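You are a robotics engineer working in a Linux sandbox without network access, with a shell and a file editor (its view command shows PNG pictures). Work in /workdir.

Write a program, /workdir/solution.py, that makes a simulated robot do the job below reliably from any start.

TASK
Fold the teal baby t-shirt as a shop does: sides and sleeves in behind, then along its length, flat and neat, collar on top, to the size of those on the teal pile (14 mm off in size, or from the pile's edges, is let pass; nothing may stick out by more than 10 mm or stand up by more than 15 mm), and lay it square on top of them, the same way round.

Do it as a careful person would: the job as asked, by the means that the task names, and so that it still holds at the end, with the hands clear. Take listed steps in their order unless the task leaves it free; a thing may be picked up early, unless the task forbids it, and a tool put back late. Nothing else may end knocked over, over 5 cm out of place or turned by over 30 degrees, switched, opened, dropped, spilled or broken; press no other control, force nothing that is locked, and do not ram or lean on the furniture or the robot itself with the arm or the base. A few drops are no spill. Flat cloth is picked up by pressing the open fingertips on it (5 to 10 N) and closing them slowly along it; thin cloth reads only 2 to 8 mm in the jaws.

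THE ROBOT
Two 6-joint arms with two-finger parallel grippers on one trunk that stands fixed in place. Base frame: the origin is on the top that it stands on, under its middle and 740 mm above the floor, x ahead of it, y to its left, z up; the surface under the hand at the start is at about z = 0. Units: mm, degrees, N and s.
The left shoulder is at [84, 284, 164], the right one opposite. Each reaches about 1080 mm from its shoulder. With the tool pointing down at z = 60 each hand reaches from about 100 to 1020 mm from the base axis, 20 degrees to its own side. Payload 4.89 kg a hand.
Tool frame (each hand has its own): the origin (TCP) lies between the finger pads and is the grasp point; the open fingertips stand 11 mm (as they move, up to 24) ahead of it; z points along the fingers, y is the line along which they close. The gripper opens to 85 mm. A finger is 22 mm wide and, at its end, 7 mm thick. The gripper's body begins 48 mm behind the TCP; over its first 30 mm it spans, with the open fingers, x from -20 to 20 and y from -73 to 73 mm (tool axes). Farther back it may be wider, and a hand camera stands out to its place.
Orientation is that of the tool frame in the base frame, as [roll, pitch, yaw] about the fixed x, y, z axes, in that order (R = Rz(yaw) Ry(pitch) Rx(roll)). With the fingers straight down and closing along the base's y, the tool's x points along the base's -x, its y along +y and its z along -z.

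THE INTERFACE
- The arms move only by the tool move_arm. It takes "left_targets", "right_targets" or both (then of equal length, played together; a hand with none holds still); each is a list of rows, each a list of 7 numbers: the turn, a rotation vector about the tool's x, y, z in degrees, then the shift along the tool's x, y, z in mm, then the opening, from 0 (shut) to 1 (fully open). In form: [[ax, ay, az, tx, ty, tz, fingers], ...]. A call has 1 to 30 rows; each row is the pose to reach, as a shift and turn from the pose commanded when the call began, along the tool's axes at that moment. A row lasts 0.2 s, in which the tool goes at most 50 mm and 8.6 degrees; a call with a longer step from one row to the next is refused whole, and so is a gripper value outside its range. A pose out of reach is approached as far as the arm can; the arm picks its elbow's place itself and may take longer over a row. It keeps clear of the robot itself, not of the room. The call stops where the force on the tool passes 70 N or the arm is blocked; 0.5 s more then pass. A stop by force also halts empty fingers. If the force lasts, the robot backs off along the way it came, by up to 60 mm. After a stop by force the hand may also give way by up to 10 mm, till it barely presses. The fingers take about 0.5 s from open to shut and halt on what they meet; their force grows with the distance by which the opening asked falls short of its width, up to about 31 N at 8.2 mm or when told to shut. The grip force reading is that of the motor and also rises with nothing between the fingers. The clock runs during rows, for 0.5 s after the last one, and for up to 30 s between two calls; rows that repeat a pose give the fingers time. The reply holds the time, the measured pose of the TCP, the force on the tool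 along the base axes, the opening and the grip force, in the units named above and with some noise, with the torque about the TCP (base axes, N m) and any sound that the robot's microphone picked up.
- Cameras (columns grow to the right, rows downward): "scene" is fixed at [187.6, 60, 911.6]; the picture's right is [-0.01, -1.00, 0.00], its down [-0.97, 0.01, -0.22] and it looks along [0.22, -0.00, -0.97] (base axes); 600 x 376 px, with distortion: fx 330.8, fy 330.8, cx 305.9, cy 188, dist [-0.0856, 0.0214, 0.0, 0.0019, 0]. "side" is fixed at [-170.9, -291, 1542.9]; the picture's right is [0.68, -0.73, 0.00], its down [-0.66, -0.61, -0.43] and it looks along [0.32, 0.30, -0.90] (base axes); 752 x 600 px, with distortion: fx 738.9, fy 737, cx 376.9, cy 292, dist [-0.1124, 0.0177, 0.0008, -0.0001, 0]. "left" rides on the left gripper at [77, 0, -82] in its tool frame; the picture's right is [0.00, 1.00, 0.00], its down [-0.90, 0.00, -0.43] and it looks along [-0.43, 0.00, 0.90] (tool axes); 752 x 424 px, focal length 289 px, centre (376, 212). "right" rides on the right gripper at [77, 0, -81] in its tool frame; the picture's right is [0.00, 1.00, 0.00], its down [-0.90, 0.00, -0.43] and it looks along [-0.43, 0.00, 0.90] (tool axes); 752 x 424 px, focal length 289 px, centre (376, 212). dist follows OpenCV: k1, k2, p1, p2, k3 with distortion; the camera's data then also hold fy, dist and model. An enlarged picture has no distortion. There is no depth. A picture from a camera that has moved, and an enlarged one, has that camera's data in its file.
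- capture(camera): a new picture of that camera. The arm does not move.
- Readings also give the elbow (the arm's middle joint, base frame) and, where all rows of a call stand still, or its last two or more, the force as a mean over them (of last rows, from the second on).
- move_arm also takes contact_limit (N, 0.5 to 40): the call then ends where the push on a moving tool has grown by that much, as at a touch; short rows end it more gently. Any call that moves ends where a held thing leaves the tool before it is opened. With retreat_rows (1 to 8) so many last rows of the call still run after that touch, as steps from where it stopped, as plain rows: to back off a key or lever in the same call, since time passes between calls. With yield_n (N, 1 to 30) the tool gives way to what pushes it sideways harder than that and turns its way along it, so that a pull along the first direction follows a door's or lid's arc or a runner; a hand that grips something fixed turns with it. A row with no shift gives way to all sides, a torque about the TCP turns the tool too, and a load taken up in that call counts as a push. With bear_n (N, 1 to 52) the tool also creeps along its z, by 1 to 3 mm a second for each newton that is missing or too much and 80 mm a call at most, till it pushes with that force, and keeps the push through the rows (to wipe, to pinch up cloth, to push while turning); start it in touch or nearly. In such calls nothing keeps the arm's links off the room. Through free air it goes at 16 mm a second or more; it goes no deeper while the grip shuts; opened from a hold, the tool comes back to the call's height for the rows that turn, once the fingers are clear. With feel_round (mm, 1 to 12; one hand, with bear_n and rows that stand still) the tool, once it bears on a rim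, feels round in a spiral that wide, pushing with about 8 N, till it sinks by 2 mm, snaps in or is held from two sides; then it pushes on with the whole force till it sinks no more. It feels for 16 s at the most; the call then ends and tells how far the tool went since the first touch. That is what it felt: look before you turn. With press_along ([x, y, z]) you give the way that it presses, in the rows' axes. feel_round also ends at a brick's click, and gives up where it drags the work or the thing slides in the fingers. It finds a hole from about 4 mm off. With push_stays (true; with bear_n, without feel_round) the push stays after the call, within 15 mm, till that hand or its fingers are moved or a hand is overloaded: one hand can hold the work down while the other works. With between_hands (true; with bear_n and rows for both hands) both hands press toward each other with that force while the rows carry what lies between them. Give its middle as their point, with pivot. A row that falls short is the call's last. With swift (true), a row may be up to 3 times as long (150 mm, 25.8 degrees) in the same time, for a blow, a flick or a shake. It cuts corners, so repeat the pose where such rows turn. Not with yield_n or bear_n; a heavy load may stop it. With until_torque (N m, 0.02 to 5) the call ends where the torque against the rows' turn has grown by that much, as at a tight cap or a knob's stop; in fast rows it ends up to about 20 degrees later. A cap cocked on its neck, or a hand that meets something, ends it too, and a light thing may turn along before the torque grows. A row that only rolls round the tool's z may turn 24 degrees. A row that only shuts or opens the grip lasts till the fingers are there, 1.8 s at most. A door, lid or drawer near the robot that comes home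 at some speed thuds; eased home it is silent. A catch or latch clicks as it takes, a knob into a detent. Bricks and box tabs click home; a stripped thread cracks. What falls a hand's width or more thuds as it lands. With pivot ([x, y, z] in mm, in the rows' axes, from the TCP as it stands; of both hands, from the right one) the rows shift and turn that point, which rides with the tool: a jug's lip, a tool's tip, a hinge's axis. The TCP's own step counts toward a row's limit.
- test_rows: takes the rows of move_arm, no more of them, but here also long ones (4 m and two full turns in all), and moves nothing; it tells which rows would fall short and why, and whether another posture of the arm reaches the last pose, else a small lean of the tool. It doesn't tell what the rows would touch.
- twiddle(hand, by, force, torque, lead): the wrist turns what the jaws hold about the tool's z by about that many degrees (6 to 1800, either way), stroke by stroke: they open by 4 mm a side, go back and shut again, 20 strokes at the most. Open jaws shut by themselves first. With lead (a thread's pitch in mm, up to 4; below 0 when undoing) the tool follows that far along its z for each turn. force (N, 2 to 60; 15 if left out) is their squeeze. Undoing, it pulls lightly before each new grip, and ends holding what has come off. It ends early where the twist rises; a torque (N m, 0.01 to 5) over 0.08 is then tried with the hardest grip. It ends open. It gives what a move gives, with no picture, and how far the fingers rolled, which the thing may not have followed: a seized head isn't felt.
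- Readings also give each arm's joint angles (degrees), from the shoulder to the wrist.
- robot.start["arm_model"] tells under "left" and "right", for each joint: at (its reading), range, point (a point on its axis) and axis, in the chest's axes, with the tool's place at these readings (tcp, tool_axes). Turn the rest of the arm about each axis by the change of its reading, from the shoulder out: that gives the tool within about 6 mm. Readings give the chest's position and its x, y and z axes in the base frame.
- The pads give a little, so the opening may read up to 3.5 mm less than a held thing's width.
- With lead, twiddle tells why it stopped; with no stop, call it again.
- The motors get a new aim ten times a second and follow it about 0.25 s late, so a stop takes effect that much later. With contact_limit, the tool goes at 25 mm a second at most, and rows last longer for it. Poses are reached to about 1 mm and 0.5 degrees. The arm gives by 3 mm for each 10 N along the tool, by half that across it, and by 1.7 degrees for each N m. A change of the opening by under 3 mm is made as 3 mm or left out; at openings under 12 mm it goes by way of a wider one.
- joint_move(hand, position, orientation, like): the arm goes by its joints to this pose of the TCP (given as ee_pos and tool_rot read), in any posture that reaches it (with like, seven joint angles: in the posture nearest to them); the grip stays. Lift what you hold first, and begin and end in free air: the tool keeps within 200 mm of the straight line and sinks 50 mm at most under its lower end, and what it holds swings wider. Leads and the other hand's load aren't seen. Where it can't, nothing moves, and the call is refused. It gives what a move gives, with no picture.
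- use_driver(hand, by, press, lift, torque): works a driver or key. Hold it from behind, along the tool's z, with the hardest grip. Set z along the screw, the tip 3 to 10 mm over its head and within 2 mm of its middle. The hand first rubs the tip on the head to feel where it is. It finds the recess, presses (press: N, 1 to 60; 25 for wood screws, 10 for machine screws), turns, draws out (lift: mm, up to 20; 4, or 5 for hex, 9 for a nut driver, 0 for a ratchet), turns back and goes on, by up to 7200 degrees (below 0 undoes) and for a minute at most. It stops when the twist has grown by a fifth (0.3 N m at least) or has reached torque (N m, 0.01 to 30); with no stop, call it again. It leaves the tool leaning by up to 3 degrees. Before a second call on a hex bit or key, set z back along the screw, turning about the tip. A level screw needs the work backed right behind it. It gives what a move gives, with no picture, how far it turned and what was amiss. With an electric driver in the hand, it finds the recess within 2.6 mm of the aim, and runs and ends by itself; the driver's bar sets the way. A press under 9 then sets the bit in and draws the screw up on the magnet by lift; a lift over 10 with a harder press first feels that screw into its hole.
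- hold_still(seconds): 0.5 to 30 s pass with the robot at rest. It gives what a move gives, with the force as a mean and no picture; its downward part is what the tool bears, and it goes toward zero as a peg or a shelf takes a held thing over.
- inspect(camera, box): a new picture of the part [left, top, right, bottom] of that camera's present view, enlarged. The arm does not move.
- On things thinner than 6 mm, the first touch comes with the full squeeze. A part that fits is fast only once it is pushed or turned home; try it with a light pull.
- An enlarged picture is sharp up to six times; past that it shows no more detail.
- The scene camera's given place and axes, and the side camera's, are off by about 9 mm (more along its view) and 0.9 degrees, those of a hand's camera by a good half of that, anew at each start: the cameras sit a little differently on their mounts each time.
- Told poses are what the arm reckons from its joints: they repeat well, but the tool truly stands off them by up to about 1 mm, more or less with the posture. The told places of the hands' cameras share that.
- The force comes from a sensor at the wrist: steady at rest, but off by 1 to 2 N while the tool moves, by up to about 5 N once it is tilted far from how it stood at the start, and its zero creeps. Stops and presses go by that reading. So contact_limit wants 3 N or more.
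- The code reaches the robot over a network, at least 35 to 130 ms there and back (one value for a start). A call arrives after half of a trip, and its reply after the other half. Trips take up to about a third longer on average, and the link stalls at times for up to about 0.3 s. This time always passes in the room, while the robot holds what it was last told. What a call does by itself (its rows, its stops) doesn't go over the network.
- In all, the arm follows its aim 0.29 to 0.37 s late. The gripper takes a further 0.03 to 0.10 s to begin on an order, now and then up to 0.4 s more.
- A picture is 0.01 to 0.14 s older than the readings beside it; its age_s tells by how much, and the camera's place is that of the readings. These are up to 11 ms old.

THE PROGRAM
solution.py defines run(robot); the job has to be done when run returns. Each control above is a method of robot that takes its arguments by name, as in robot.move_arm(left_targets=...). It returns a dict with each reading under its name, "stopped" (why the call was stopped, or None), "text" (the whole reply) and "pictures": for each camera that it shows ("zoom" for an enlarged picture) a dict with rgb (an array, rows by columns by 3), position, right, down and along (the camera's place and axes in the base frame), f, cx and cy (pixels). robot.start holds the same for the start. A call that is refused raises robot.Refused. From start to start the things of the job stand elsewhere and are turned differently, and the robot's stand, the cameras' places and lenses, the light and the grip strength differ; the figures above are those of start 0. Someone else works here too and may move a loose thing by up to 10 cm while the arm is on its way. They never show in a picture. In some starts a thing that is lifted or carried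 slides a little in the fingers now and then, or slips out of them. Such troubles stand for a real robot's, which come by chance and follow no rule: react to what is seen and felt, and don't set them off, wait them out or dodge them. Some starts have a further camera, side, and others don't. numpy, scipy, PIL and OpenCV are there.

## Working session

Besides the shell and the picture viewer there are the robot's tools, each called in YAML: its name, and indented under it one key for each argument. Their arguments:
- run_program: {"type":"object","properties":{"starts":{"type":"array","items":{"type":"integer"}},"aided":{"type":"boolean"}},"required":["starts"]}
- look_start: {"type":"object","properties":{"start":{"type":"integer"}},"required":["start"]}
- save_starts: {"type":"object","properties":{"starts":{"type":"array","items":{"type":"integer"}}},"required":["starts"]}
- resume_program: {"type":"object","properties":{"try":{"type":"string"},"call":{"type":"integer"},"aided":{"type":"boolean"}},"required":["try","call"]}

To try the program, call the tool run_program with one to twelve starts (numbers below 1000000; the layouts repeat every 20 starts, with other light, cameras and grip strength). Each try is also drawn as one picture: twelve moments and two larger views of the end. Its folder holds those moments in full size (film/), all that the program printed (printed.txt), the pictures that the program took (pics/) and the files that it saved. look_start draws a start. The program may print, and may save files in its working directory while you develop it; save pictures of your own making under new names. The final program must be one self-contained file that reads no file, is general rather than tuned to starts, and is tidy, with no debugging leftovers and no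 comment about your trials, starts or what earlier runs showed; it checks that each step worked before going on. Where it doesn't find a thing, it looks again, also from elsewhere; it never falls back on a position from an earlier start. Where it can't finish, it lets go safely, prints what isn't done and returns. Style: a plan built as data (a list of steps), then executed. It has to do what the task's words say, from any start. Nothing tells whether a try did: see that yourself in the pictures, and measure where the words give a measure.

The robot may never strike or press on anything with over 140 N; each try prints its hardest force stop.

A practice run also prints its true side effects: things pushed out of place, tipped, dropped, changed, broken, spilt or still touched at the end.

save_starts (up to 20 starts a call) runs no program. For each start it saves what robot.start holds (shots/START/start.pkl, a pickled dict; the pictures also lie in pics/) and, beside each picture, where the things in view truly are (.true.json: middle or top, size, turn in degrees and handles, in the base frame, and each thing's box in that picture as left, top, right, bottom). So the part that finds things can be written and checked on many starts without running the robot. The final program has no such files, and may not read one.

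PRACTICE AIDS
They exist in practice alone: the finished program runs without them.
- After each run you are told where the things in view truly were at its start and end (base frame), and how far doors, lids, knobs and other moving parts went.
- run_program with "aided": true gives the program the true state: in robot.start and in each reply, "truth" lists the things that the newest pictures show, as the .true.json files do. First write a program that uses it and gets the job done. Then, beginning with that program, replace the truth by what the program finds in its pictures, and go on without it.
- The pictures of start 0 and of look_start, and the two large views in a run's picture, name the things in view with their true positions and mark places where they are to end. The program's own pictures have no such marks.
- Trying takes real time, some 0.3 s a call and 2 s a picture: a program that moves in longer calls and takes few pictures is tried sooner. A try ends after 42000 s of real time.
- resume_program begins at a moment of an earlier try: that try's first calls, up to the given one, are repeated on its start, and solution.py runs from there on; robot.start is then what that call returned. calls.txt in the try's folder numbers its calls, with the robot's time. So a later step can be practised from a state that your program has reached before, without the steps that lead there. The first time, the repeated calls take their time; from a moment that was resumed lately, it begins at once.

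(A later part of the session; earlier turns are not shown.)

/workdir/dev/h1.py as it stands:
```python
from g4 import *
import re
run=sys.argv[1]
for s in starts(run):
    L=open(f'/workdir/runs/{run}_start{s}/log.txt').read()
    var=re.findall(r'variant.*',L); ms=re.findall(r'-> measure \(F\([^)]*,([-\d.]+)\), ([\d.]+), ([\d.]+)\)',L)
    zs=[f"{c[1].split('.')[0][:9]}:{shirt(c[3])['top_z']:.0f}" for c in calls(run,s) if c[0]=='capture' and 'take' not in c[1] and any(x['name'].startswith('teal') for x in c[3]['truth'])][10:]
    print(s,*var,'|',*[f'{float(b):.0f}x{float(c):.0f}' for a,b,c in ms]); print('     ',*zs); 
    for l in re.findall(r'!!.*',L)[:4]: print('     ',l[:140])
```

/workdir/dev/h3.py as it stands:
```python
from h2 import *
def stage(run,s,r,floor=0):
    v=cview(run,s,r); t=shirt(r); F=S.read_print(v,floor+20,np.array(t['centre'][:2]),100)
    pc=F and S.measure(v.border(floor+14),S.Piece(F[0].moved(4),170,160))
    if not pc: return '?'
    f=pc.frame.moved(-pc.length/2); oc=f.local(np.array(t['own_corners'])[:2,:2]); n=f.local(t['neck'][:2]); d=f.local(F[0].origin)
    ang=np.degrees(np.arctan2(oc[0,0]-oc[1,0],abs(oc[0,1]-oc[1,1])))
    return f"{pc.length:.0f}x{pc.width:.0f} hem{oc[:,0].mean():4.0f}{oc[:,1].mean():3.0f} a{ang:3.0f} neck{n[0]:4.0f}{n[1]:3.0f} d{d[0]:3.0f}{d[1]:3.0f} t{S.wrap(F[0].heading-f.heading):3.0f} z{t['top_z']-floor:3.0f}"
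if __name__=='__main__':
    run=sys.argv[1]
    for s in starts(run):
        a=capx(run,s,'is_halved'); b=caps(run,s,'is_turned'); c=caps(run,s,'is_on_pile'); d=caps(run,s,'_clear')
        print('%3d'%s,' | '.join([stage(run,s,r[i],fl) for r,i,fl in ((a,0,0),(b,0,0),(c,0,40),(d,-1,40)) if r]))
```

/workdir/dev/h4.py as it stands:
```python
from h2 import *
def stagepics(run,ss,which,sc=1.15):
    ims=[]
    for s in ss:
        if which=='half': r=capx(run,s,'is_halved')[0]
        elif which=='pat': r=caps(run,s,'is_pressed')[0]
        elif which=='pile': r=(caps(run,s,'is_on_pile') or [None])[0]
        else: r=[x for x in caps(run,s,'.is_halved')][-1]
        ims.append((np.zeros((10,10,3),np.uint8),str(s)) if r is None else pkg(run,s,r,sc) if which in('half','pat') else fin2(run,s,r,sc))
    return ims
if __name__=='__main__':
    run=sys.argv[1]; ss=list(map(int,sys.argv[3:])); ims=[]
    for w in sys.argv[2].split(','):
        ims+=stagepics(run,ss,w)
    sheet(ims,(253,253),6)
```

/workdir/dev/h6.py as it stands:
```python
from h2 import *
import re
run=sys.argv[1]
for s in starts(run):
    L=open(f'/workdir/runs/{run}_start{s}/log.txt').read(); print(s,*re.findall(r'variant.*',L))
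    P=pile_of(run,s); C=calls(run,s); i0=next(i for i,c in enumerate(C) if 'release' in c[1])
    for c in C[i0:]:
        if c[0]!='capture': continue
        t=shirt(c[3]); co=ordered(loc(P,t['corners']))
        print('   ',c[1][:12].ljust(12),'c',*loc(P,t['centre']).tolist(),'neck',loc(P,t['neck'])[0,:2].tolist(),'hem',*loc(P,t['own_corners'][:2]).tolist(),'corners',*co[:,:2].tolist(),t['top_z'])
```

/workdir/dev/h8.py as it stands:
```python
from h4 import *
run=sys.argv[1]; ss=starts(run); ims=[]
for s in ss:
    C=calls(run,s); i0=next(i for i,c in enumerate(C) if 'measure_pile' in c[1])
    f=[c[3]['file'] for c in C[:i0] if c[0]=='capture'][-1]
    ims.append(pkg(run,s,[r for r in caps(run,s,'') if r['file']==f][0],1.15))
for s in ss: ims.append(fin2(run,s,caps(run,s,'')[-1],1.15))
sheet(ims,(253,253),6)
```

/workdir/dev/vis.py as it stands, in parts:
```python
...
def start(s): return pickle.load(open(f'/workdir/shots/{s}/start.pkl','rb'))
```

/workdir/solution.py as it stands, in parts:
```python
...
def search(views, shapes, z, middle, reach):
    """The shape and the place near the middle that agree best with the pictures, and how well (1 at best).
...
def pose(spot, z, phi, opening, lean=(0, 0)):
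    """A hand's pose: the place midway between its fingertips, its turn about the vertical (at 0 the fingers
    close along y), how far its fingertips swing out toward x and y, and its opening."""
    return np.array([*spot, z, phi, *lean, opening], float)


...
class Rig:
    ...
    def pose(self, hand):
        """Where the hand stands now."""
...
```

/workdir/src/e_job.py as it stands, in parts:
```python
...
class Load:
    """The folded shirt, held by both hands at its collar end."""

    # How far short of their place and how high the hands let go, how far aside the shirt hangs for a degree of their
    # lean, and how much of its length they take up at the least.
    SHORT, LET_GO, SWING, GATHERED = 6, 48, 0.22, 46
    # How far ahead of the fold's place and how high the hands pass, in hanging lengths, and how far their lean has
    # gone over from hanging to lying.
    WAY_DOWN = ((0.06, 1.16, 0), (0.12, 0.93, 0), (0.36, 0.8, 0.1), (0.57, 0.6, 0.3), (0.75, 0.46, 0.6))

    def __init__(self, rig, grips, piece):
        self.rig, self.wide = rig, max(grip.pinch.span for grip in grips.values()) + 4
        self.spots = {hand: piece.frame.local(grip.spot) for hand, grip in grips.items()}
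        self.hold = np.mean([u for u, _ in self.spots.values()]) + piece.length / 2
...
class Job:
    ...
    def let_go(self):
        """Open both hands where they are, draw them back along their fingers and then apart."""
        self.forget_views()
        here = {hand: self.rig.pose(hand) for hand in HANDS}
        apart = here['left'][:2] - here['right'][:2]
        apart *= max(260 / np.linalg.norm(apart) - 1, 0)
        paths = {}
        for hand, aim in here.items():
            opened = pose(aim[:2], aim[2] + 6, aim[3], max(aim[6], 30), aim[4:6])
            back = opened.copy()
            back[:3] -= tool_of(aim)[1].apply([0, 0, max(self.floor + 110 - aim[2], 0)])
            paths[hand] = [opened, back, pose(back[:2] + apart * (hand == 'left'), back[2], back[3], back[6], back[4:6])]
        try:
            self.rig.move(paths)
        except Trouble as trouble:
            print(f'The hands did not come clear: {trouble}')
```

run_program:
  starts: [180,181,183,184,185,186,188,189,194,196,197,199]
  aided: true

```text
start 180: the program ran to its end; ended at 175 s after 90 calls; force stops 0; side effects: none; picture: runs/020_start180/film.png
truly, at the start (base frame, mm): teal baby t-shirt middle [295.0, 38.0, 2.0], its own corners (two of the hem, then the upper outer ends) [[103.0, -84.0, 2.0], [123.0, 185.0, 5.0], [397.0, 240.0, 3.0], [367.0, -177.0, 3.0]], the middle of its top edge [455.0, 26.0, 2.0], 100% lying open; folded teal baby t-shirt middle [273.0, -330.0, 30.0], turned -117.0 degrees; folded teal baby t-shirt middle [271.0, -327.0, 10.0], turned -120.0 degrees; parcel tape middle [567.0, 460.0, 24.0], turned -86.0 degrees
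truly, at the end (base frame, mm): teal baby t-shirt middle [263.0, -328.0, 51.0], its own corners (two of the hem, then the upper outer ends) [[358.0, -337.0, 51.0], [330.0, -394.0, 51.0], [261.0, -294.0, 60.0], [268.0, -363.0, 50.0]], the middle of its top edge [334.0, -358.0, 47.0], 29% lying open; folded teal baby t-shirt middle [273.0, -330.0, 30.0], turned -117.0 degrees; folded teal baby t-shirt middle [271.0, -327.0, 10.0], turned -120.0 degrees; parcel tape middle [567.0, 460.0, 24.0], turned -86.0 degrees; parcel middle [562.0, -490.0, 50.0], turned -86.0 degrees
The shirt lies folded on the pile.

start 181: the program ran to its end; ended at 169 s after 89 calls; force stops 0; side effects: none; picture: runs/020_start181/film.png
truly, at the start (base frame, mm): teal baby t-shirt middle [316.0, 100.0, 2.0], its own corners (two of the hem, then the upper outer ends) [[206.0, -97.0, 2.0], [95.0, 148.0, 5.0], [310.0, 327.0, 3.0], [482.0, -54.0, 3.0]], the middle of its top edge [463.0, 166.0, 2.0], 100% lying open; parcel tape middle [567.0, 460.0, 24.0], turned -86.0 degrees; folded teal baby t-shirt middle [297.0, -384.0, 30.0], turned -71.0 degrees; folded teal baby t-shirt middle [293.0, -377.0, 10.0], turned -74.0 degrees
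truly, at the end (base frame, mm): teal baby t-shirt middle [287.0, -386.0, 52.0], its own corners (two of the hem, then the upper outer ends) [[364.0, -324.0, 51.0], [378.0, -381.0, 51.0], [265.0, -347.0, 55.0], [315.0, -405.0, 48.0]], the middle of its top edge [355.0, -361.0, 46.0], 29% lying open; folded teal baby t-shirt middle [297.0, -384.0, 30.0], turned -71.0 degrees; folded teal baby t-shirt middle [293.0, -377.0, 10.0], turned -74.0 degrees; parcel tape middle [567.0, 460.0, 24.0], turned -86.0 degrees; parcel middle [562.0, -490.0, 50.0], turned -86.0 degrees
The shirt lies folded on the pile.

start 183: the program ran to its end; ended at 165 s after 90 calls; force stops 0; side effects: none; picture: runs/020_start183/film.png
truly, at the start (base frame, mm): teal baby t-shirt middle [402.0, 82.0, 2.0], its own corners (two of the hem, then the upper outer ends) [[190.0, 4.0, 2.0], [266.0, 262.0, 5.0], [546.0, 257.0, 3.0], [427.0, -144.0, 3.0]], the middle of its top edge [557.0, 36.0, 2.0], 100% lying open; parcel tape middle [667.0, 460.0, 24.0], turned -86.0 degrees; folded teal baby t-shirt middle [366.0, -380.0, 30.0], turned -118.0 degrees; folded teal baby t-shirt middle [364.0, -377.0, 10.0], turned -120.0 degrees; parcel middle [662.0, -490.0, 50.0], turned -86.0 degrees
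truly, at the end (base frame, mm): teal baby t-shirt middle [356.0, -375.0, 51.0], its own corners (two of the hem, then the upper outer ends) [[456.0, -387.0, 51.0], [425.0, -437.0, 51.0], [368.0, -336.0, 59.0], [345.0, -385.0, 54.0]], the middle of its top edge [421.0, -408.0, 46.0], 30% lying open; folded teal baby t-shirt middle [366.0, -380.0, 30.0], turned -118.0 degrees; folded teal baby t-shirt middle [364.0, -377.0, 10.0], turned -120.0 degrees; parcel middle [662.0, -490.0, 50.0], turned -86.0 degrees; parcel tape middle [667.0, 460.0, 24.0], turned -86.0 degrees
The shirt lies folded on the pile.

start 184: the program ran to its end; ended at 173 s after 89 calls; force stops 0; side effects: none; picture: runs/020_start184/film.png
truly, at the start (base frame, mm): teal baby t-shirt middle [242.0, 160.0, 2.0], its own corners (two of the hem, then the upper outer ends) [[80.0, 2.0, 2.0], [43.0, 269.0, 5.0], [300.0, 380.0, 3.0], [357.0, -35.0, 3.0]], the middle of its top edge [401.0, 182.0, 2.0], 100% lying open; parcel tape middle [517.0, 510.0, 24.0], turned -86.0 degrees; folded teal baby t-shirt middle [287.0, -335.0, 30.0], turned -91.0 degrees; folded teal baby t-shirt middle [284.0, -334.0, 10.0], turned -94.0 degrees
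truly, at the end (base frame, mm): teal baby t-shirt middle [281.0, -335.0, 52.0], its own corners (two of the hem, then the upper outer ends) [[380.0, -301.0, 49.0], [376.0, -359.0, 53.0], [268.0, -315.0, 54.0], [279.0, -342.0, 45.0]], the middle of its top edge [352.0, -335.0, 46.0], 30% lying open; folded teal baby t-shirt middle [287.0, -335.0, 30.0], turned -91.0 degrees; folded teal baby t-shirt middle [284.0, -334.0, 10.0], turned -94.0 degrees; parcel middle [512.0, -440.0, 50.0], turned -86.0 degrees; parcel tape middle [517.0, 510.0, 24.0], turned -86.0 degrees
The shirt lies folded on the pile.

start 185: the program ran to its end; ended at 171 s after 88 calls; force stops 0; side effects: none; picture: runs/020_start185/film.png
truly, at the start (base frame, mm): teal baby t-shirt middle [342.0, 92.0, 2.0], its own corners (two of the hem, then the upper outer ends) [[200.0, -84.0, 2.0], [133.0, 177.0, 5.0], [375.0, 316.0, 3.0], [479.0, -89.0, 3.0]], the middle of its top edge [498.0, 132.0, 2.0], 100% lying open; parcel tape middle [567.0, 460.0, 24.0], turned -86.0 degrees; folded teal baby t-shirt middle [252.0, -332.0, 30.0], turned -81.0 degrees; folded teal baby t-shirt middle [250.0, -325.0, 10.0], turned -84.0 degrees; parcel middle [562.0, -490.0, 50.0], turned -86.0 degrees
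truly, at the end (base frame, mm): teal baby t-shirt middle [244.0, -333.0, 52.0], its own corners (two of the hem, then the upper outer ends) [[337.0, -284.0, 50.0], [347.0, -347.0, 52.0], [230.0, -289.0, 54.0], [219.0, -321.0, 45.0]], the middle of its top edge [313.0, -316.0, 46.0], 30% lying open; folded teal baby t-shirt middle [252.0, -332.0, 30.0], turned -81.0 degrees; folded teal baby t-shirt middle [250.0, -325.0, 10.0], turned -84.0 degrees; parcel tape middle [567.0, 460.0, 24.0], turned -86.0 degrees; parcel middle [562.0, -490.0, 50.0], turned -86.0 degrees
The shirt lies folded on the pile.

start 186: the program ran to its end; ended at 165 s after 88 calls; force stops 0; side effects: none; picture: runs/020_start186/film.png
truly, at the start (base frame, mm): teal baby t-shirt middle [342.0, 63.0, 2.0], its own corners (two of the hem, then the upper outer ends) [[164.0, -78.0, 2.0], [155.0, 191.0, 5.0], [422.0, 275.0, 3.0], [436.0, -143.0, 3.0]], the middle of its top edge [502.0, 68.0, 2.0], 100% lying open; parcel tape middle [567.0, 460.0, 24.0], turned -86.0 degrees; folded teal baby t-shirt middle [265.0, -357.0, 30.0], turned -87.0 degrees; folded teal baby t-shirt middle [262.0, -354.0, 10.0], turned -90.0 degrees
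truly, at the end (base frame, mm): teal baby t-shirt middle [255.0, -360.0, 51.0], its own corners (two of the hem, then the upper outer ends) [[349.0, -327.0, 51.0], [349.0, -387.0, 51.0], [249.0, -331.0, 57.0], [243.0, -357.0, 49.0]], the middle of its top edge [332.0, -355.0, 46.0], 30% lying open; folded teal baby t-shirt middle [265.0, -358.0, 30.0], turned -87.0 degrees; folded teal baby t-shirt middle [262.0, -354.0, 10.0], turned -90.0 degrees; parcel tape middle [567.0, 460.0, 24.0], turned -86.0 degrees; parcel middle [562.0, -490.0, 50.0], turned -86.0 degrees
The shirt lies folded on the pile.

start 188: the program ran to its end; ended at 173 s after 89 calls; force stops 0; side effects: none; picture: runs/020_start188/film.png
truly, at the start (base frame, mm): teal baby t-shirt middle [330.0, 85.0, 2.0], its own corners (two of the hem, then the upper outer ends) [[181.0, -87.0, 2.0], [122.0, 176.0, 5.0], [369.0, 308.0, 3.0], [461.0, -100.0, 3.0]], the middle of its top edge [486.0, 120.0, 2.0], 100% lying open; parcel tape middle [567.0, 510.0, 24.0], turned -86.0 degrees; folded teal baby t-shirt middle [274.0, -328.0, 30.0], turned -81.0 degrees
truly, at the end (base frame, mm): teal baby t-shirt middle [264.0, -329.0, 51.0], its own corners (two of the hem, then the upper outer ends) [[350.0, -278.0, 51.0], [360.0, -338.0, 51.0], [254.0, -286.0, 60.0], [269.0, -342.0, 52.0]], the middle of its top edge [335.0, -315.0, 46.0], 29% lying open; folded teal baby t-shirt middle [274.0, -328.0, 30.0], turned -81.0 degrees; folded teal baby t-shirt middle [271.0, -320.0, 10.0], turned -84.0 degrees; parcel middle [562.0, -440.0, 50.0], turned -86.0 degrees; parcel tape middle [567.0, 510.0, 24.0], turned -86.0 degrees
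The shirt lies folded on the pile.

start 189: the program ran to its end; ended at 165 s after 89 calls; force stops 0; side effects: none; picture: runs/020_start189/film.png
truly, at the start (base frame, mm): teal baby t-shirt middle [353.0, 48.0, 2.0], its own corners (two of the hem, then the upper outer ends) [[172.0, -89.0, 2.0], [169.0, 180.0, 5.0], [438.0, 258.0, 3.0], [443.0, -160.0, 3.0]], the middle of its top edge [513.0, 50.0, 2.0], 100% lying open; parcel tape middle [567.0, 460.0, 24.0], turned -86.0 degrees; folded teal baby t-shirt middle [413.0, -284.0, 30.0], turned -64.0 degrees; folded teal baby t-shirt middle [408.0, -277.0, 10.0], turned -67.0 degrees
truly, at the end (base frame, mm): teal baby t-shirt middle [404.0, -286.0, 52.0], its own corners (two of the hem, then the upper outer ends) [[478.0, -216.0, 50.0], [498.0, -274.0, 51.0], [382.0, -252.0, 60.0], [388.0, -288.0, 50.0]], the middle of its top edge [468.0, -254.0, 46.0], 29% lying open; folded teal baby t-shirt middle [413.0, -284.0, 30.0], turned -64.0 degrees; folded teal baby t-shirt middle [408.0, -277.0, 10.0], turned -67.0 degrees; parcel middle [562.0, -490.0, 50.0], turned -86.0 degrees; parcel tape middle [567.0, 460.0, 24.0], turned -86.0 degrees
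The shirt lies folded on the pile.

start 194: the program ran to its end; ended at 172 s after 90 calls; force stops 0; side effects: none; picture: runs/020_start194/film.png
truly, at the start (base frame, mm): teal baby t-shirt middle [377.0, 142.0, 2.0], its own corners (two of the hem, then the upper outer ends) [[248.0, -44.0, 2.0], [162.0, 211.0, 5.0], [394.0, 368.0, 3.0], [528.0, -28.0, 3.0]], the middle of its top edge [530.0, 194.0, 2.0], 100% lying open; parcel tape middle [617.0, 510.0, 24.0], turned -86.0 degrees; twine ball middle [601.0, -72.0, 597.0], turned -95.0 degrees; twine ball middle [598.0, 26.0, 597.0], turned -87.0 degrees; twine ball middle [598.0, -164.0, 597.0], turned -92.0 degrees; ribbon spool middle [611.0, 136.0, 573.0], turned -83.0 degrees; ribbon spool middle [613.0, 382.0, 573.0], turned -80.0 degrees; folded teal baby t-shirt middle [363.0, -311.0, 30.0], turned -127.0 degrees; folded teal baby t-shirt middle [361.0, -303.0, 10.0], turned -129.0 degrees; ribbon spool middle [614.0, 263.0, 573.0], turned -100.0 degrees
truly, at the end (base frame, mm): teal baby t-shirt middle [353.0, -307.0, 52.0], its own corners (two of the hem, then the upper outer ends) [[447.0, -334.0, 51.0], [411.0, -377.0, 52.0], [357.0, -274.0, 64.0], [340.0, -302.0, 53.0]], the middle of its top edge [416.0, -347.0, 46.0], 29% lying open; folded teal baby t-shirt middle [363.0, -311.0, 30.0], turned -127.0 degrees; folded teal baby t-shirt middle [361.0, -303.0, 10.0], turned -129.0 degrees; parcel middle [612.0, -440.0, 50.0], turned -86.0 degrees; parcel tape middle [617.0, 510.0, 24.0], turned -86.0 degrees
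The shirt lies folded on the pile.

start 196: the program ran to its end; ended at 164 s after 89 calls; force stops 0; side effects: none; picture: runs/020_start196/film.png
truly, at the start (base frame, mm): teal baby t-shirt middle [345.0, 62.0, 2.0], its own corners (two of the hem, then the upper outer ends) [[145.0, -45.0, 2.0], [184.0, 222.0, 5.0], [462.0, 257.0, 3.0], [401.0, -157.0, 3.0]], the middle of its top edge [504.0, 39.0, 2.0], 100% lying open; ribbon spool middle [613.0, 332.0, 573.0], turned -80.0 degrees; ribbon spool middle [614.0, 213.0, 573.0], turned -100.0 degrees; folded teal baby t-shirt middle [288.0, -249.0, 30.0], turned -67.0 degrees; twine ball middle [601.0, -121.0, 597.0], turned -95.0 degrees; folded teal baby t-shirt middle [284.0, -242.0, 10.0], turned -70.0 degrees; parcel tape middle [617.0, 460.0, 24.0], turned -86.0 degrees; twine ball middle [598.0, -24.0, 597.0], turned -87.0 degrees; ribbon spool middle [611.0, 86.0, 573.0], turned -83.0 degrees
truly, at the end (base frame, mm): teal baby t-shirt middle [282.0, -250.0, 50.0], its own corners (two of the hem, then the upper outer ends) [[348.0, -181.0, 51.0], [374.0, -239.0, 51.0], [267.0, -212.0, 54.0], [320.0, -261.0, 50.0]], the middle of its top edge [353.0, -221.0, 46.0], 29% lying open; folded teal baby t-shirt middle [288.0, -249.0, 30.0], turned -67.0 degrees; folded teal baby t-shirt middle [284.0, -242.0, 10.0], turned -70.0 degrees; parcel tape middle [617.0, 460.0, 24.0], turned -86.0 degrees
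The shirt lies folded on the pile.

start 197: the program ran to its end; ended at 167 s after 90 calls; force stops 0; side effects: none; picture: runs/020_start197/film.png
truly, at the start (base frame, mm): teal baby t-shirt middle [282.0, 28.0, 2.0], its own corners (two of the hem, then the upper outer ends) [[95.0, -100.0, 2.0], [104.0, 169.0, 5.0], [377.0, 234.0, 3.0], [362.0, -184.0, 3.0]], the middle of its top edge [442.0, 22.0, 2.0], 100% lying open; parcel tape middle [567.0, 460.0, 24.0], turned -86.0 degrees; twine ball middle [548.0, -214.0, 597.0], turned -92.0 degrees; folded teal baby t-shirt middle [320.0, -308.0, 30.0], turned -61.0 degrees; folded teal baby t-shirt middle [315.0, -304.0, 10.0], turned -64.0 degrees
truly, at the end (base frame, mm): teal baby t-shirt middle [318.0, -313.0, 51.0], its own corners (two of the hem, then the upper outer ends) [[383.0, -237.0, 52.0], [415.0, -291.0, 50.0], [289.0, -293.0, 55.0], [325.0, -319.0, 50.0]], the middle of its top edge [382.0, -275.0, 46.0], 30% lying open; folded teal baby t-shirt middle [320.0, -308.0, 30.0], turned -61.0 degrees; folded teal baby t-shirt middle [315.0, -304.0, 10.0], turned -64.0 degrees; parcel tape middle [567.0, 460.0, 24.0], turned -86.0 degrees; parcel middle [562.0, -490.0, 50.0], turned -86.0 degrees
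The shirt lies folded on the pile.

start 199: the program ran to its end; ended at 167 s after 88 calls; force stops 0; side effects: none; picture: runs/020_start199/film.png
truly, at the start (base frame, mm): teal baby t-shirt middle [364.0, 76.0, 2.0], its own corners (two of the hem, then the upper outer ends) [[144.0, 25.0, 2.0], [251.0, 272.0, 5.0], [528.0, 233.0, 3.0], [362.0, -150.0, 3.0]], the middle of its top edge [512.0, 12.0, 2.0], 100% lying open; parcel tape middle [567.0, 460.0, 24.0], turned -86.0 degrees; folded teal baby t-shirt middle [334.0, -258.0, 30.0], turned -91.0 degrees; folded teal baby t-shirt middle [331.0, -257.0, 10.0], turned -93.0 degrees
truly, at the end (base frame, mm): teal baby t-shirt middle [326.0, -257.0, 51.0], its own corners (two of the hem, then the upper outer ends) [[418.0, -229.0, 50.0], [413.0, -291.0, 52.0], [337.0, -204.0, 55.0], [339.0, -289.0, 49.0]], the middle of its top edge [403.0, -254.0, 47.0], 28% lying open; folded teal baby t-shirt middle [334.0, -258.0, 30.0], turned -91.0 degrees; folded teal baby t-shirt middle [331.0, -257.0, 10.0], turned -93.0 degrees; parcel tape middle [567.0, 460.0, 24.0], turned -86.0 degrees; parcel middle [562.0, -490.0, 50.0], turned -86.0 degrees
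The shirt lies folded on the pile.
```

```bash
cd /workdir/dev; export OMP_NUM_THREADS=1; python h1.py 020; python h6.py 020 | grep -v is_on_pile | paste - - ; python h11.py 020 | head -14; python h8.py 020
```

```text
180 | 354x151 166x153 166x153 166x154 169x155 168x157 168x158
      side_is_i:27 side_is_i:35 is_halved:36 is_turned:34 is_presse:30 lay_on_pi:30 lay_on_pi:238 is_on_pil:71 is_presse:70
181 | 354x148 162x150 166x149 166x149 169x154 168x155 168x156
      side_is_i:18 side_is_i:26 is_halved:36 is_turned:34 is_presse:31 lay_on_pi:31 lay_on_pi:235 is_on_pil:73 is_presse:71
183 | 354x152 166x155 165x154 166x154 170x156 171x158 170x158
      side_is_i:22 side_is_i:29 is_halved:36 is_turned:35 is_presse:30 lay_on_pi:30 lay_on_pi:236 is_on_pil:72 is_presse:71
184 | 353x150 166x155 166x154 168x155 170x155 172x160 172x160
      side_is_i:27 side_is_i:27 is_halved:39 is_turned:38 is_presse:31 lay_on_pi:31 lay_on_pi:234 is_on_pil:72 is_presse:72
185 | 354x150 165x148 166x150 167x151 169x154 174x157 174x156
      side_is_i:21 side_is_i:26 is_halved:36 is_turned:35 is_presse:29 lay_on_pi:29 lay_on_pi:237 is_on_pil:71 is_presse:71
186 | 354x151 169x158 167x159 168x159 169x154 172x163 172x163
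      side_is_i:27 side_is_i:30 is_halved:36 is_turned:34 is_presse:31 lay_on_pi:31 lay_on_pi:239 is_on_pil:72 is_presse:71
188 | 353x149 165x153 167x153 166x152 170x155 170x157 170x157
      side_is_i:25 side_is_i:28 is_halved:34 is_turned:33 is_presse:28 lay_on_pi:28 lay_on_pi:235 is_on_pil:72 is_presse:70
189 | 353x148 166x153 164x153 165x153 169x153 168x152 168x152
      side_is_i:20 side_is_i:29 is_halved:35 is_turned:34 is_presse:33 lay_on_pi:33 lay_on_pi:239 is_on_pil:72 is_presse:72
194 | 354x151 162x162 164x159 166x160 169x154 167x162 167x162
      side_is_i:23 side_is_i:28 is_halved:42 is_turned:42 is_presse:32 lay_on_pi:32 lay_on_pi:235 is_on_pil:76 is_presse:74
196 | 353x150 166x154 166x153 167x154 169x155 169x158 169x158
      side_is_i:24 side_is_i:28 is_halved:37 is_turned:36 is_presse:30 lay_on_pi:30 lay_on_pi:234 is_on_pil:71 is_presse:69
197 | 354x151 167x155 168x155 170x156 171x155 172x162 171x162
      side_is_i:25 side_is_i:30 is_halved:34 is_turned:32 is_presse:28 lay_on_pi:28 lay_on_pi:239 is_on_pil:71 is_presse:71
199 | 354x147 170x148 168x149 170x150 170x155 169x153 168x153
      side_is_i:18 side_is_i:26 is_halved:31 is_turned:30 is_presse:29 lay_on_pi:29 lay_on_pi:239 is_on_pil:69 is_presse:68
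180	    is_pressed.i c [-10, -3, 51] neck [67, 3] hem [79, 32, 51] [80, -31, 51] corners [-83, -82] [82, -79] [79, 78] [-82, 67] 70.0
181	    is_pressed.i c [-10, 1, 52] neck [62, 3] hem [83, 35, 51] [78, -24, 51] corners [-85, -74] [83, -71] [82, 81] [-86, 71] 71.0
183	    is_pressed.i c [-11, 0, 51] neck [62, 1] hem [83, 36, 51] [79, -23, 51] corners [-85, -77] [87, -69] [80, 82] [-80, 74] 71.0
184	    is_pressed.i c [-6, 0, 52] neck [65, 1] hem [92, 36, 49] [89, -22, 53] corners [-78, -77] [92, -69] [88, 79] [-74, 73] 72.0
185	    is_pressed.i c [-8, 0, 52] neck [63, 6] hem [91, 34, 50] [91, -30, 52] corners [-78, -77] [92, -76] [86, 75] [-85, 66] 71.0
186	    is_pressed.i c [-10, -1, 51] neck [67, -1] hem [86, 27, 51] [82, -33, 51] corners [-81, -82] [85, -82] [85, 70] [-79, 74] 71.0
188	    is_pressed.i c [-10, 1, 51] neck [62, 3] hem [83, 37, 51] [83, -23, 51] corners [-81, -77] [89, -72] [81, 84] [-86, 67] 70.0
189	    is_pressed.i c [-9, 2, 52] neck [63, 3] hem [88, 33, 50] [81, -28, 51] corners [-87, -69] [83, -77] [88, 80] [-80, 73] 72.0
194	    is_pressed.i c [-10, -3, 52] neck [64, 3] hem [81, 32, 51] [78, -24, 52] corners [-77, -82] [86, -73] [79, 77] [-86, 69] 74.0
196	    is_pressed.i c [-6, 1, 50] neck [71, 0] hem [82, 39, 51] [83, -24, 51] corners [-83, -73] [85, -72] [80, 86] [-81, 71] 69.0
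197	    is_pressed.i c [-4, -3, 51] neck [70, -1] hem [90, 32, 52] [91, -31, 50] corners [-74, -86] [93, -76] [88, 77] [-77, 69] 71.0
199	    is_pressed.i c [-8, 1, 51] neck [69, 5] hem [83, 30, 50] [80, -32, 52] corners [-85, -71] [77, -81] [84, 77] [-85, 72] 68.0
chord  hand-c  spot-c  spot-rear  hang_c  hang_low  du  gap  hand  c  rear
[[107.7  36.8  47.3 123.3  53.5  71.   -5.2   7.5  32.7  -4.2 -75.   20.  197. ]
 [108.4  38.4  45.9 121.1  55.8  95.8  -7.    7.6  32.4  -6.  -76.   20.  184. ]
 [111.5  41.6  44.9 118.7  52.8  80.3  -7.2   7.7  31.5 -10.1 -80.   20.  186. ]
 [112.5  36.4  47.3 122.8  49.   95.   -8.2   7.9  30.5  -5.9 -82.   20.  196. ]
 [112.5  40.9  47.  116.6  52.1 106.1  -5.7   8.2  30.5 -10.4 -82.   20.  194. ]
 [113.   38.4  46.1 122.6  49.5  97.   -8.5   7.6  29.5  -9.  -83.5  20.  189. ]
 [113.6  42.2  49.  122.5  54.9 105.9  -6.6   7.8  30.6 -11.6 -83.   20.  183. ]
 [113.8  41.2  46.4 119.9  49.8  90.8  -8.1   7.2  31.3  -9.8 -82.5  20.  180. ]
 [114.3  40.4  46.6 121.8  51.1 100.6  -8.9   7.9  32.3  -8.1 -82.   20.  185. ]
 [115.2  41.7  47.6 121.6  52.5 107.   -7.5   7.6  31.7 -10.  -83.5  20.  188. ]
 [116.7  39.7  47.3 122.8  49.2 101.2  -9.2   8.   31.7  -8.  -85.   20.  199. ]
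 [117.1  41.2  48.9 123.4  53.5  92.5  -7.2   7.8  31.1 -10.1 -86.   20.  181. ]]
[[ 1.    0.54  0.46  0.17 -0.41  0.56 -0.58  0.28 -0.33 -0.61 -0.96]
```

View /workdir/view/a.png

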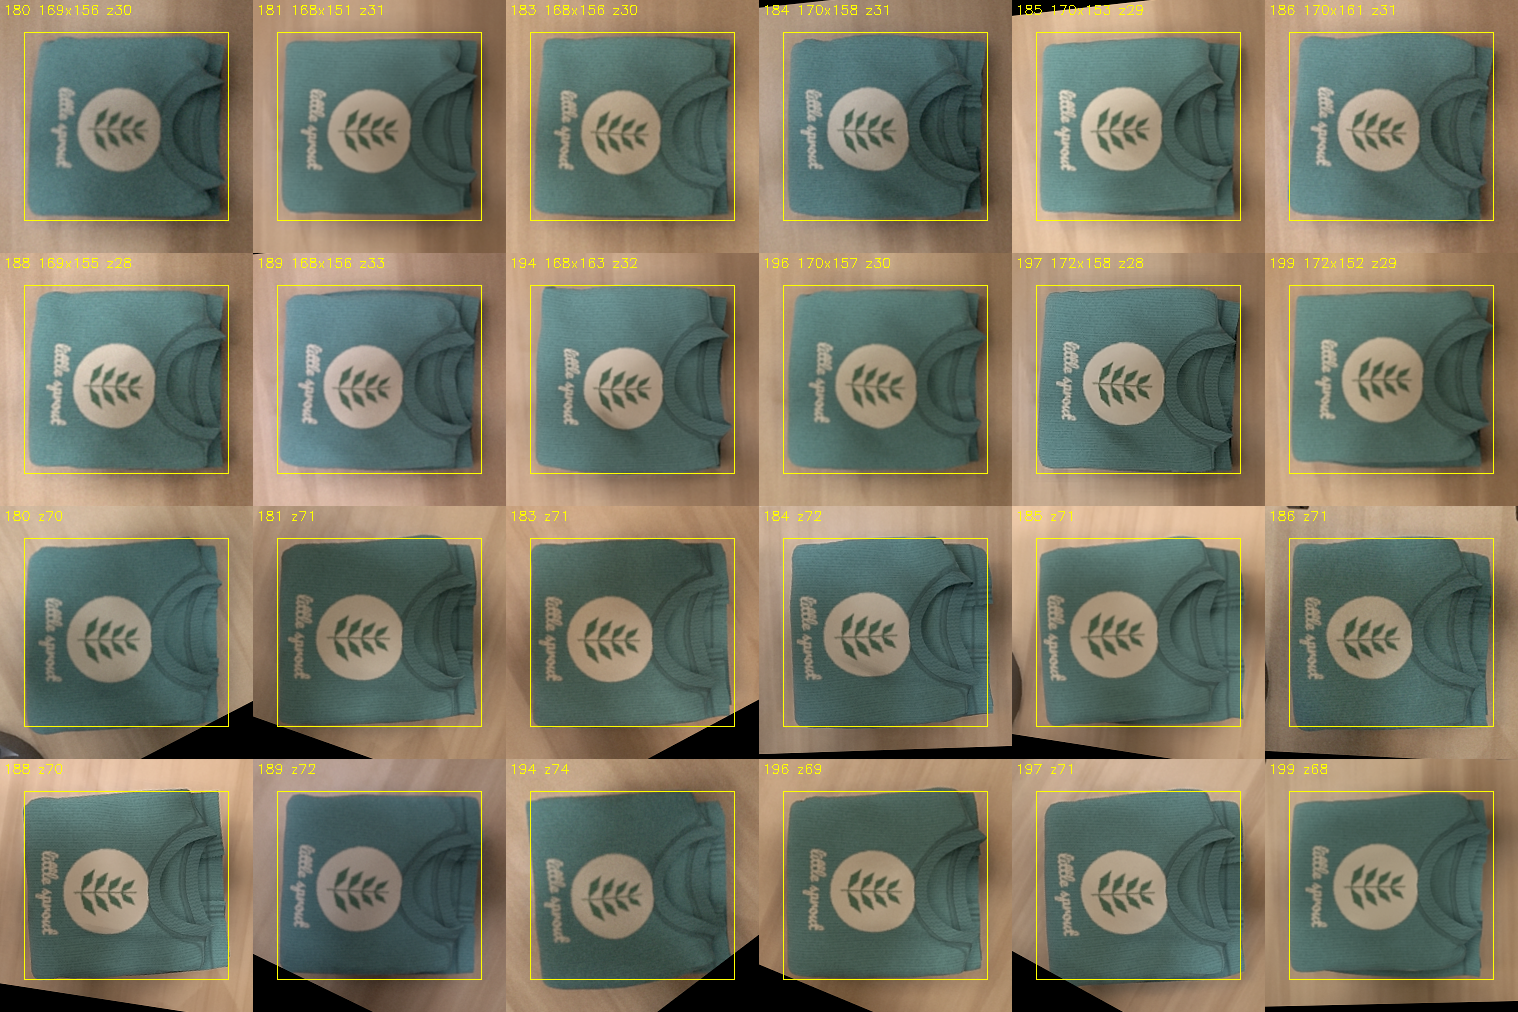

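```bash
cd /workdir; sed -i 's/SHORT, LET_GO, SWING, GATHERED = 6, 48/SHORT, LET_GO, SWING, GATHERED = 7, 48/' src/e_job.py; cd dev; cat load.py; export OMP_NUM_THREADS=1; python build.py final; python - <<'EOF'
import ast,re
s=open('/workdir/solution.py').read(); L=s.split('\n')
print('long',[(i+1,len(l)) for i,l in enumerate(L) if len(l)>120])
print('trailing',[i+1 for i,l in enumerate(L) if l!=l.rstrip()])
print('3 blank',[s[:m.start()].count('\n')+1 for m in re.finditer(r'\n{4,}',s)])
for i,l in enumerate(L):
    if re.match(r'(def|class) |# -----',l) and i>2 and not (L[i-1]=='' and (L[i-2]=='' or L[i-2].startswith('# ---'))): print('blank before',i+1,l[:50])
t=ast.parse(s); names=[]
for n in ast.walk(t):
    if isinstance(n,(ast.FunctionDef,ast.ClassDef)): names.append(n.name)
    elif isinstance(n,ast.Name) and isinstance(n.ctx,ast.Store): names.append(n.id)
    elif isinstance(n,ast.Attribute) and isinstance(n.ctx,ast.Store): names.append(n.attr)
    elif isinstance(n,ast.alias): names.append(n.asname or n.name)
    elif isinstance(n,ast.arg): names.append(n.arg)
used={n.id for n in ast.walk(t) if isinstance(n,ast.Name) and isinstance(n.ctx,ast.Load)}|{n.attr for n in ast.walk(t) if isinstance(n,ast.Attribute) and isinstance(n.ctx,ast.Load)}
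print('unused',sorted(set(names)-used))
print([l for l in L if re.search(r'open\(|truth|pickle|import os|debug|start \d',l)])
EOF
```

```text
import glob
def source(parts='abcdefg'):
    return ''.join(open(f).read() for f in sorted(glob.glob('/workdir/src/[a-z]_*.py')) if f.split('/')[-1][0] in parts)
def load(parts='abcdefg'):
    import types; m=types.ModuleType('sol'); exec(compile(source(parts),'sol','exec'),m.__dict__); return m
1061 lines
long [(1009, 121)]
trailing []
3 blank [131, 1013]
blank before 413 # ------------------------------------------------
unused ['_', '__add__', '__call__', '__getitem__', '__init__', '__len__', 'run']
[]
```

```bash
cd /workdir; python - <<'EOF'
import re
def edit(p,f):
    s=open(p).read(); t=f(s); assert t!=s,p; open(p,'w').write(t)
edit('src/c_vision.py',lambda s:s.rstrip('\n')+'\n\n\n')
for p in ('a_head','b_model','d_rig','e_job'):
    s=open(f'src/{p}.py').read(); open(f'src/{p}.py','w').write(s.strip('\n')+'\n\n\n')
for p in ('c_vision','f_plan'):
    s=open(f'src/{p}.py').read(); open(f'src/{p}.py','w').write(s.lstrip('\n'))
edit('src/e_job.py',lambda s:s.replace("""            paths[hand] = [opened, back, pose(back[:2] + apart * (hand == 'left'), back[2], back[3], back[6], back[4:6])]
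""","""            aside = back.copy()
            aside[:2] += apart * (hand == 'left')
            paths[hand] = [opened, back, aside]
"""))
EOF
cd dev; export OMP_NUM_THREADS=1; python build.py final; awk 'length>120' ../solution.py; grep -c '' ../solution.py; grep -n -B3 -A1 '^# ------' ../solution.py | cut -c1-100; python fk2.py 0 7 2>&1 | tail -4
```

```text
1063 lines
1062
20-    """A step cannot be finished."""
21-
22-
23:# ---------------------------------------------------------------- plane geometry
24-
--
116-    return np.vstack([half[:-1] * [1, -1], half[:0:-1]])
117-
118-
119:# ---------------------------------------------------------------- the garment
120-
--
131-DISC_RADIUS = 36.6
132-
133-
134:# ---------------------------------------------------------------- seeing
135-
--
411-    return corners
412-
413-
414:# ---------------------------------------------------------------- the arms
415-
--
548-        return view
549-
550-
551:# ---------------------------------------------------------------- handling cloth
552-
--
712-        self.go(frame, [*opening[1:], (self.last, top + 80, LYING, self.wide)], 30)
713-
714-
715:# ---------------------------------------------------------------- the job
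716-
--
1016-            print(f'The hands did not come clear: {trouble}')
1017-
1018-
1019:# ---------------------------------------------------------------- the plan
1020-
The shirt lies folded on the pile.
0 650.0 139 [(16, 'fold/fold_side', 6, 'Lcam-Rcam', '13/14')]
The shirt lies folded on the pile.
7 750.0 140 [(0, 'travel/place_shirt', 1, 'rw3-shelf', '1/16'), (16, 'fold/fold_side', 6, 'Lcam-Rcam', '13/14')]
```

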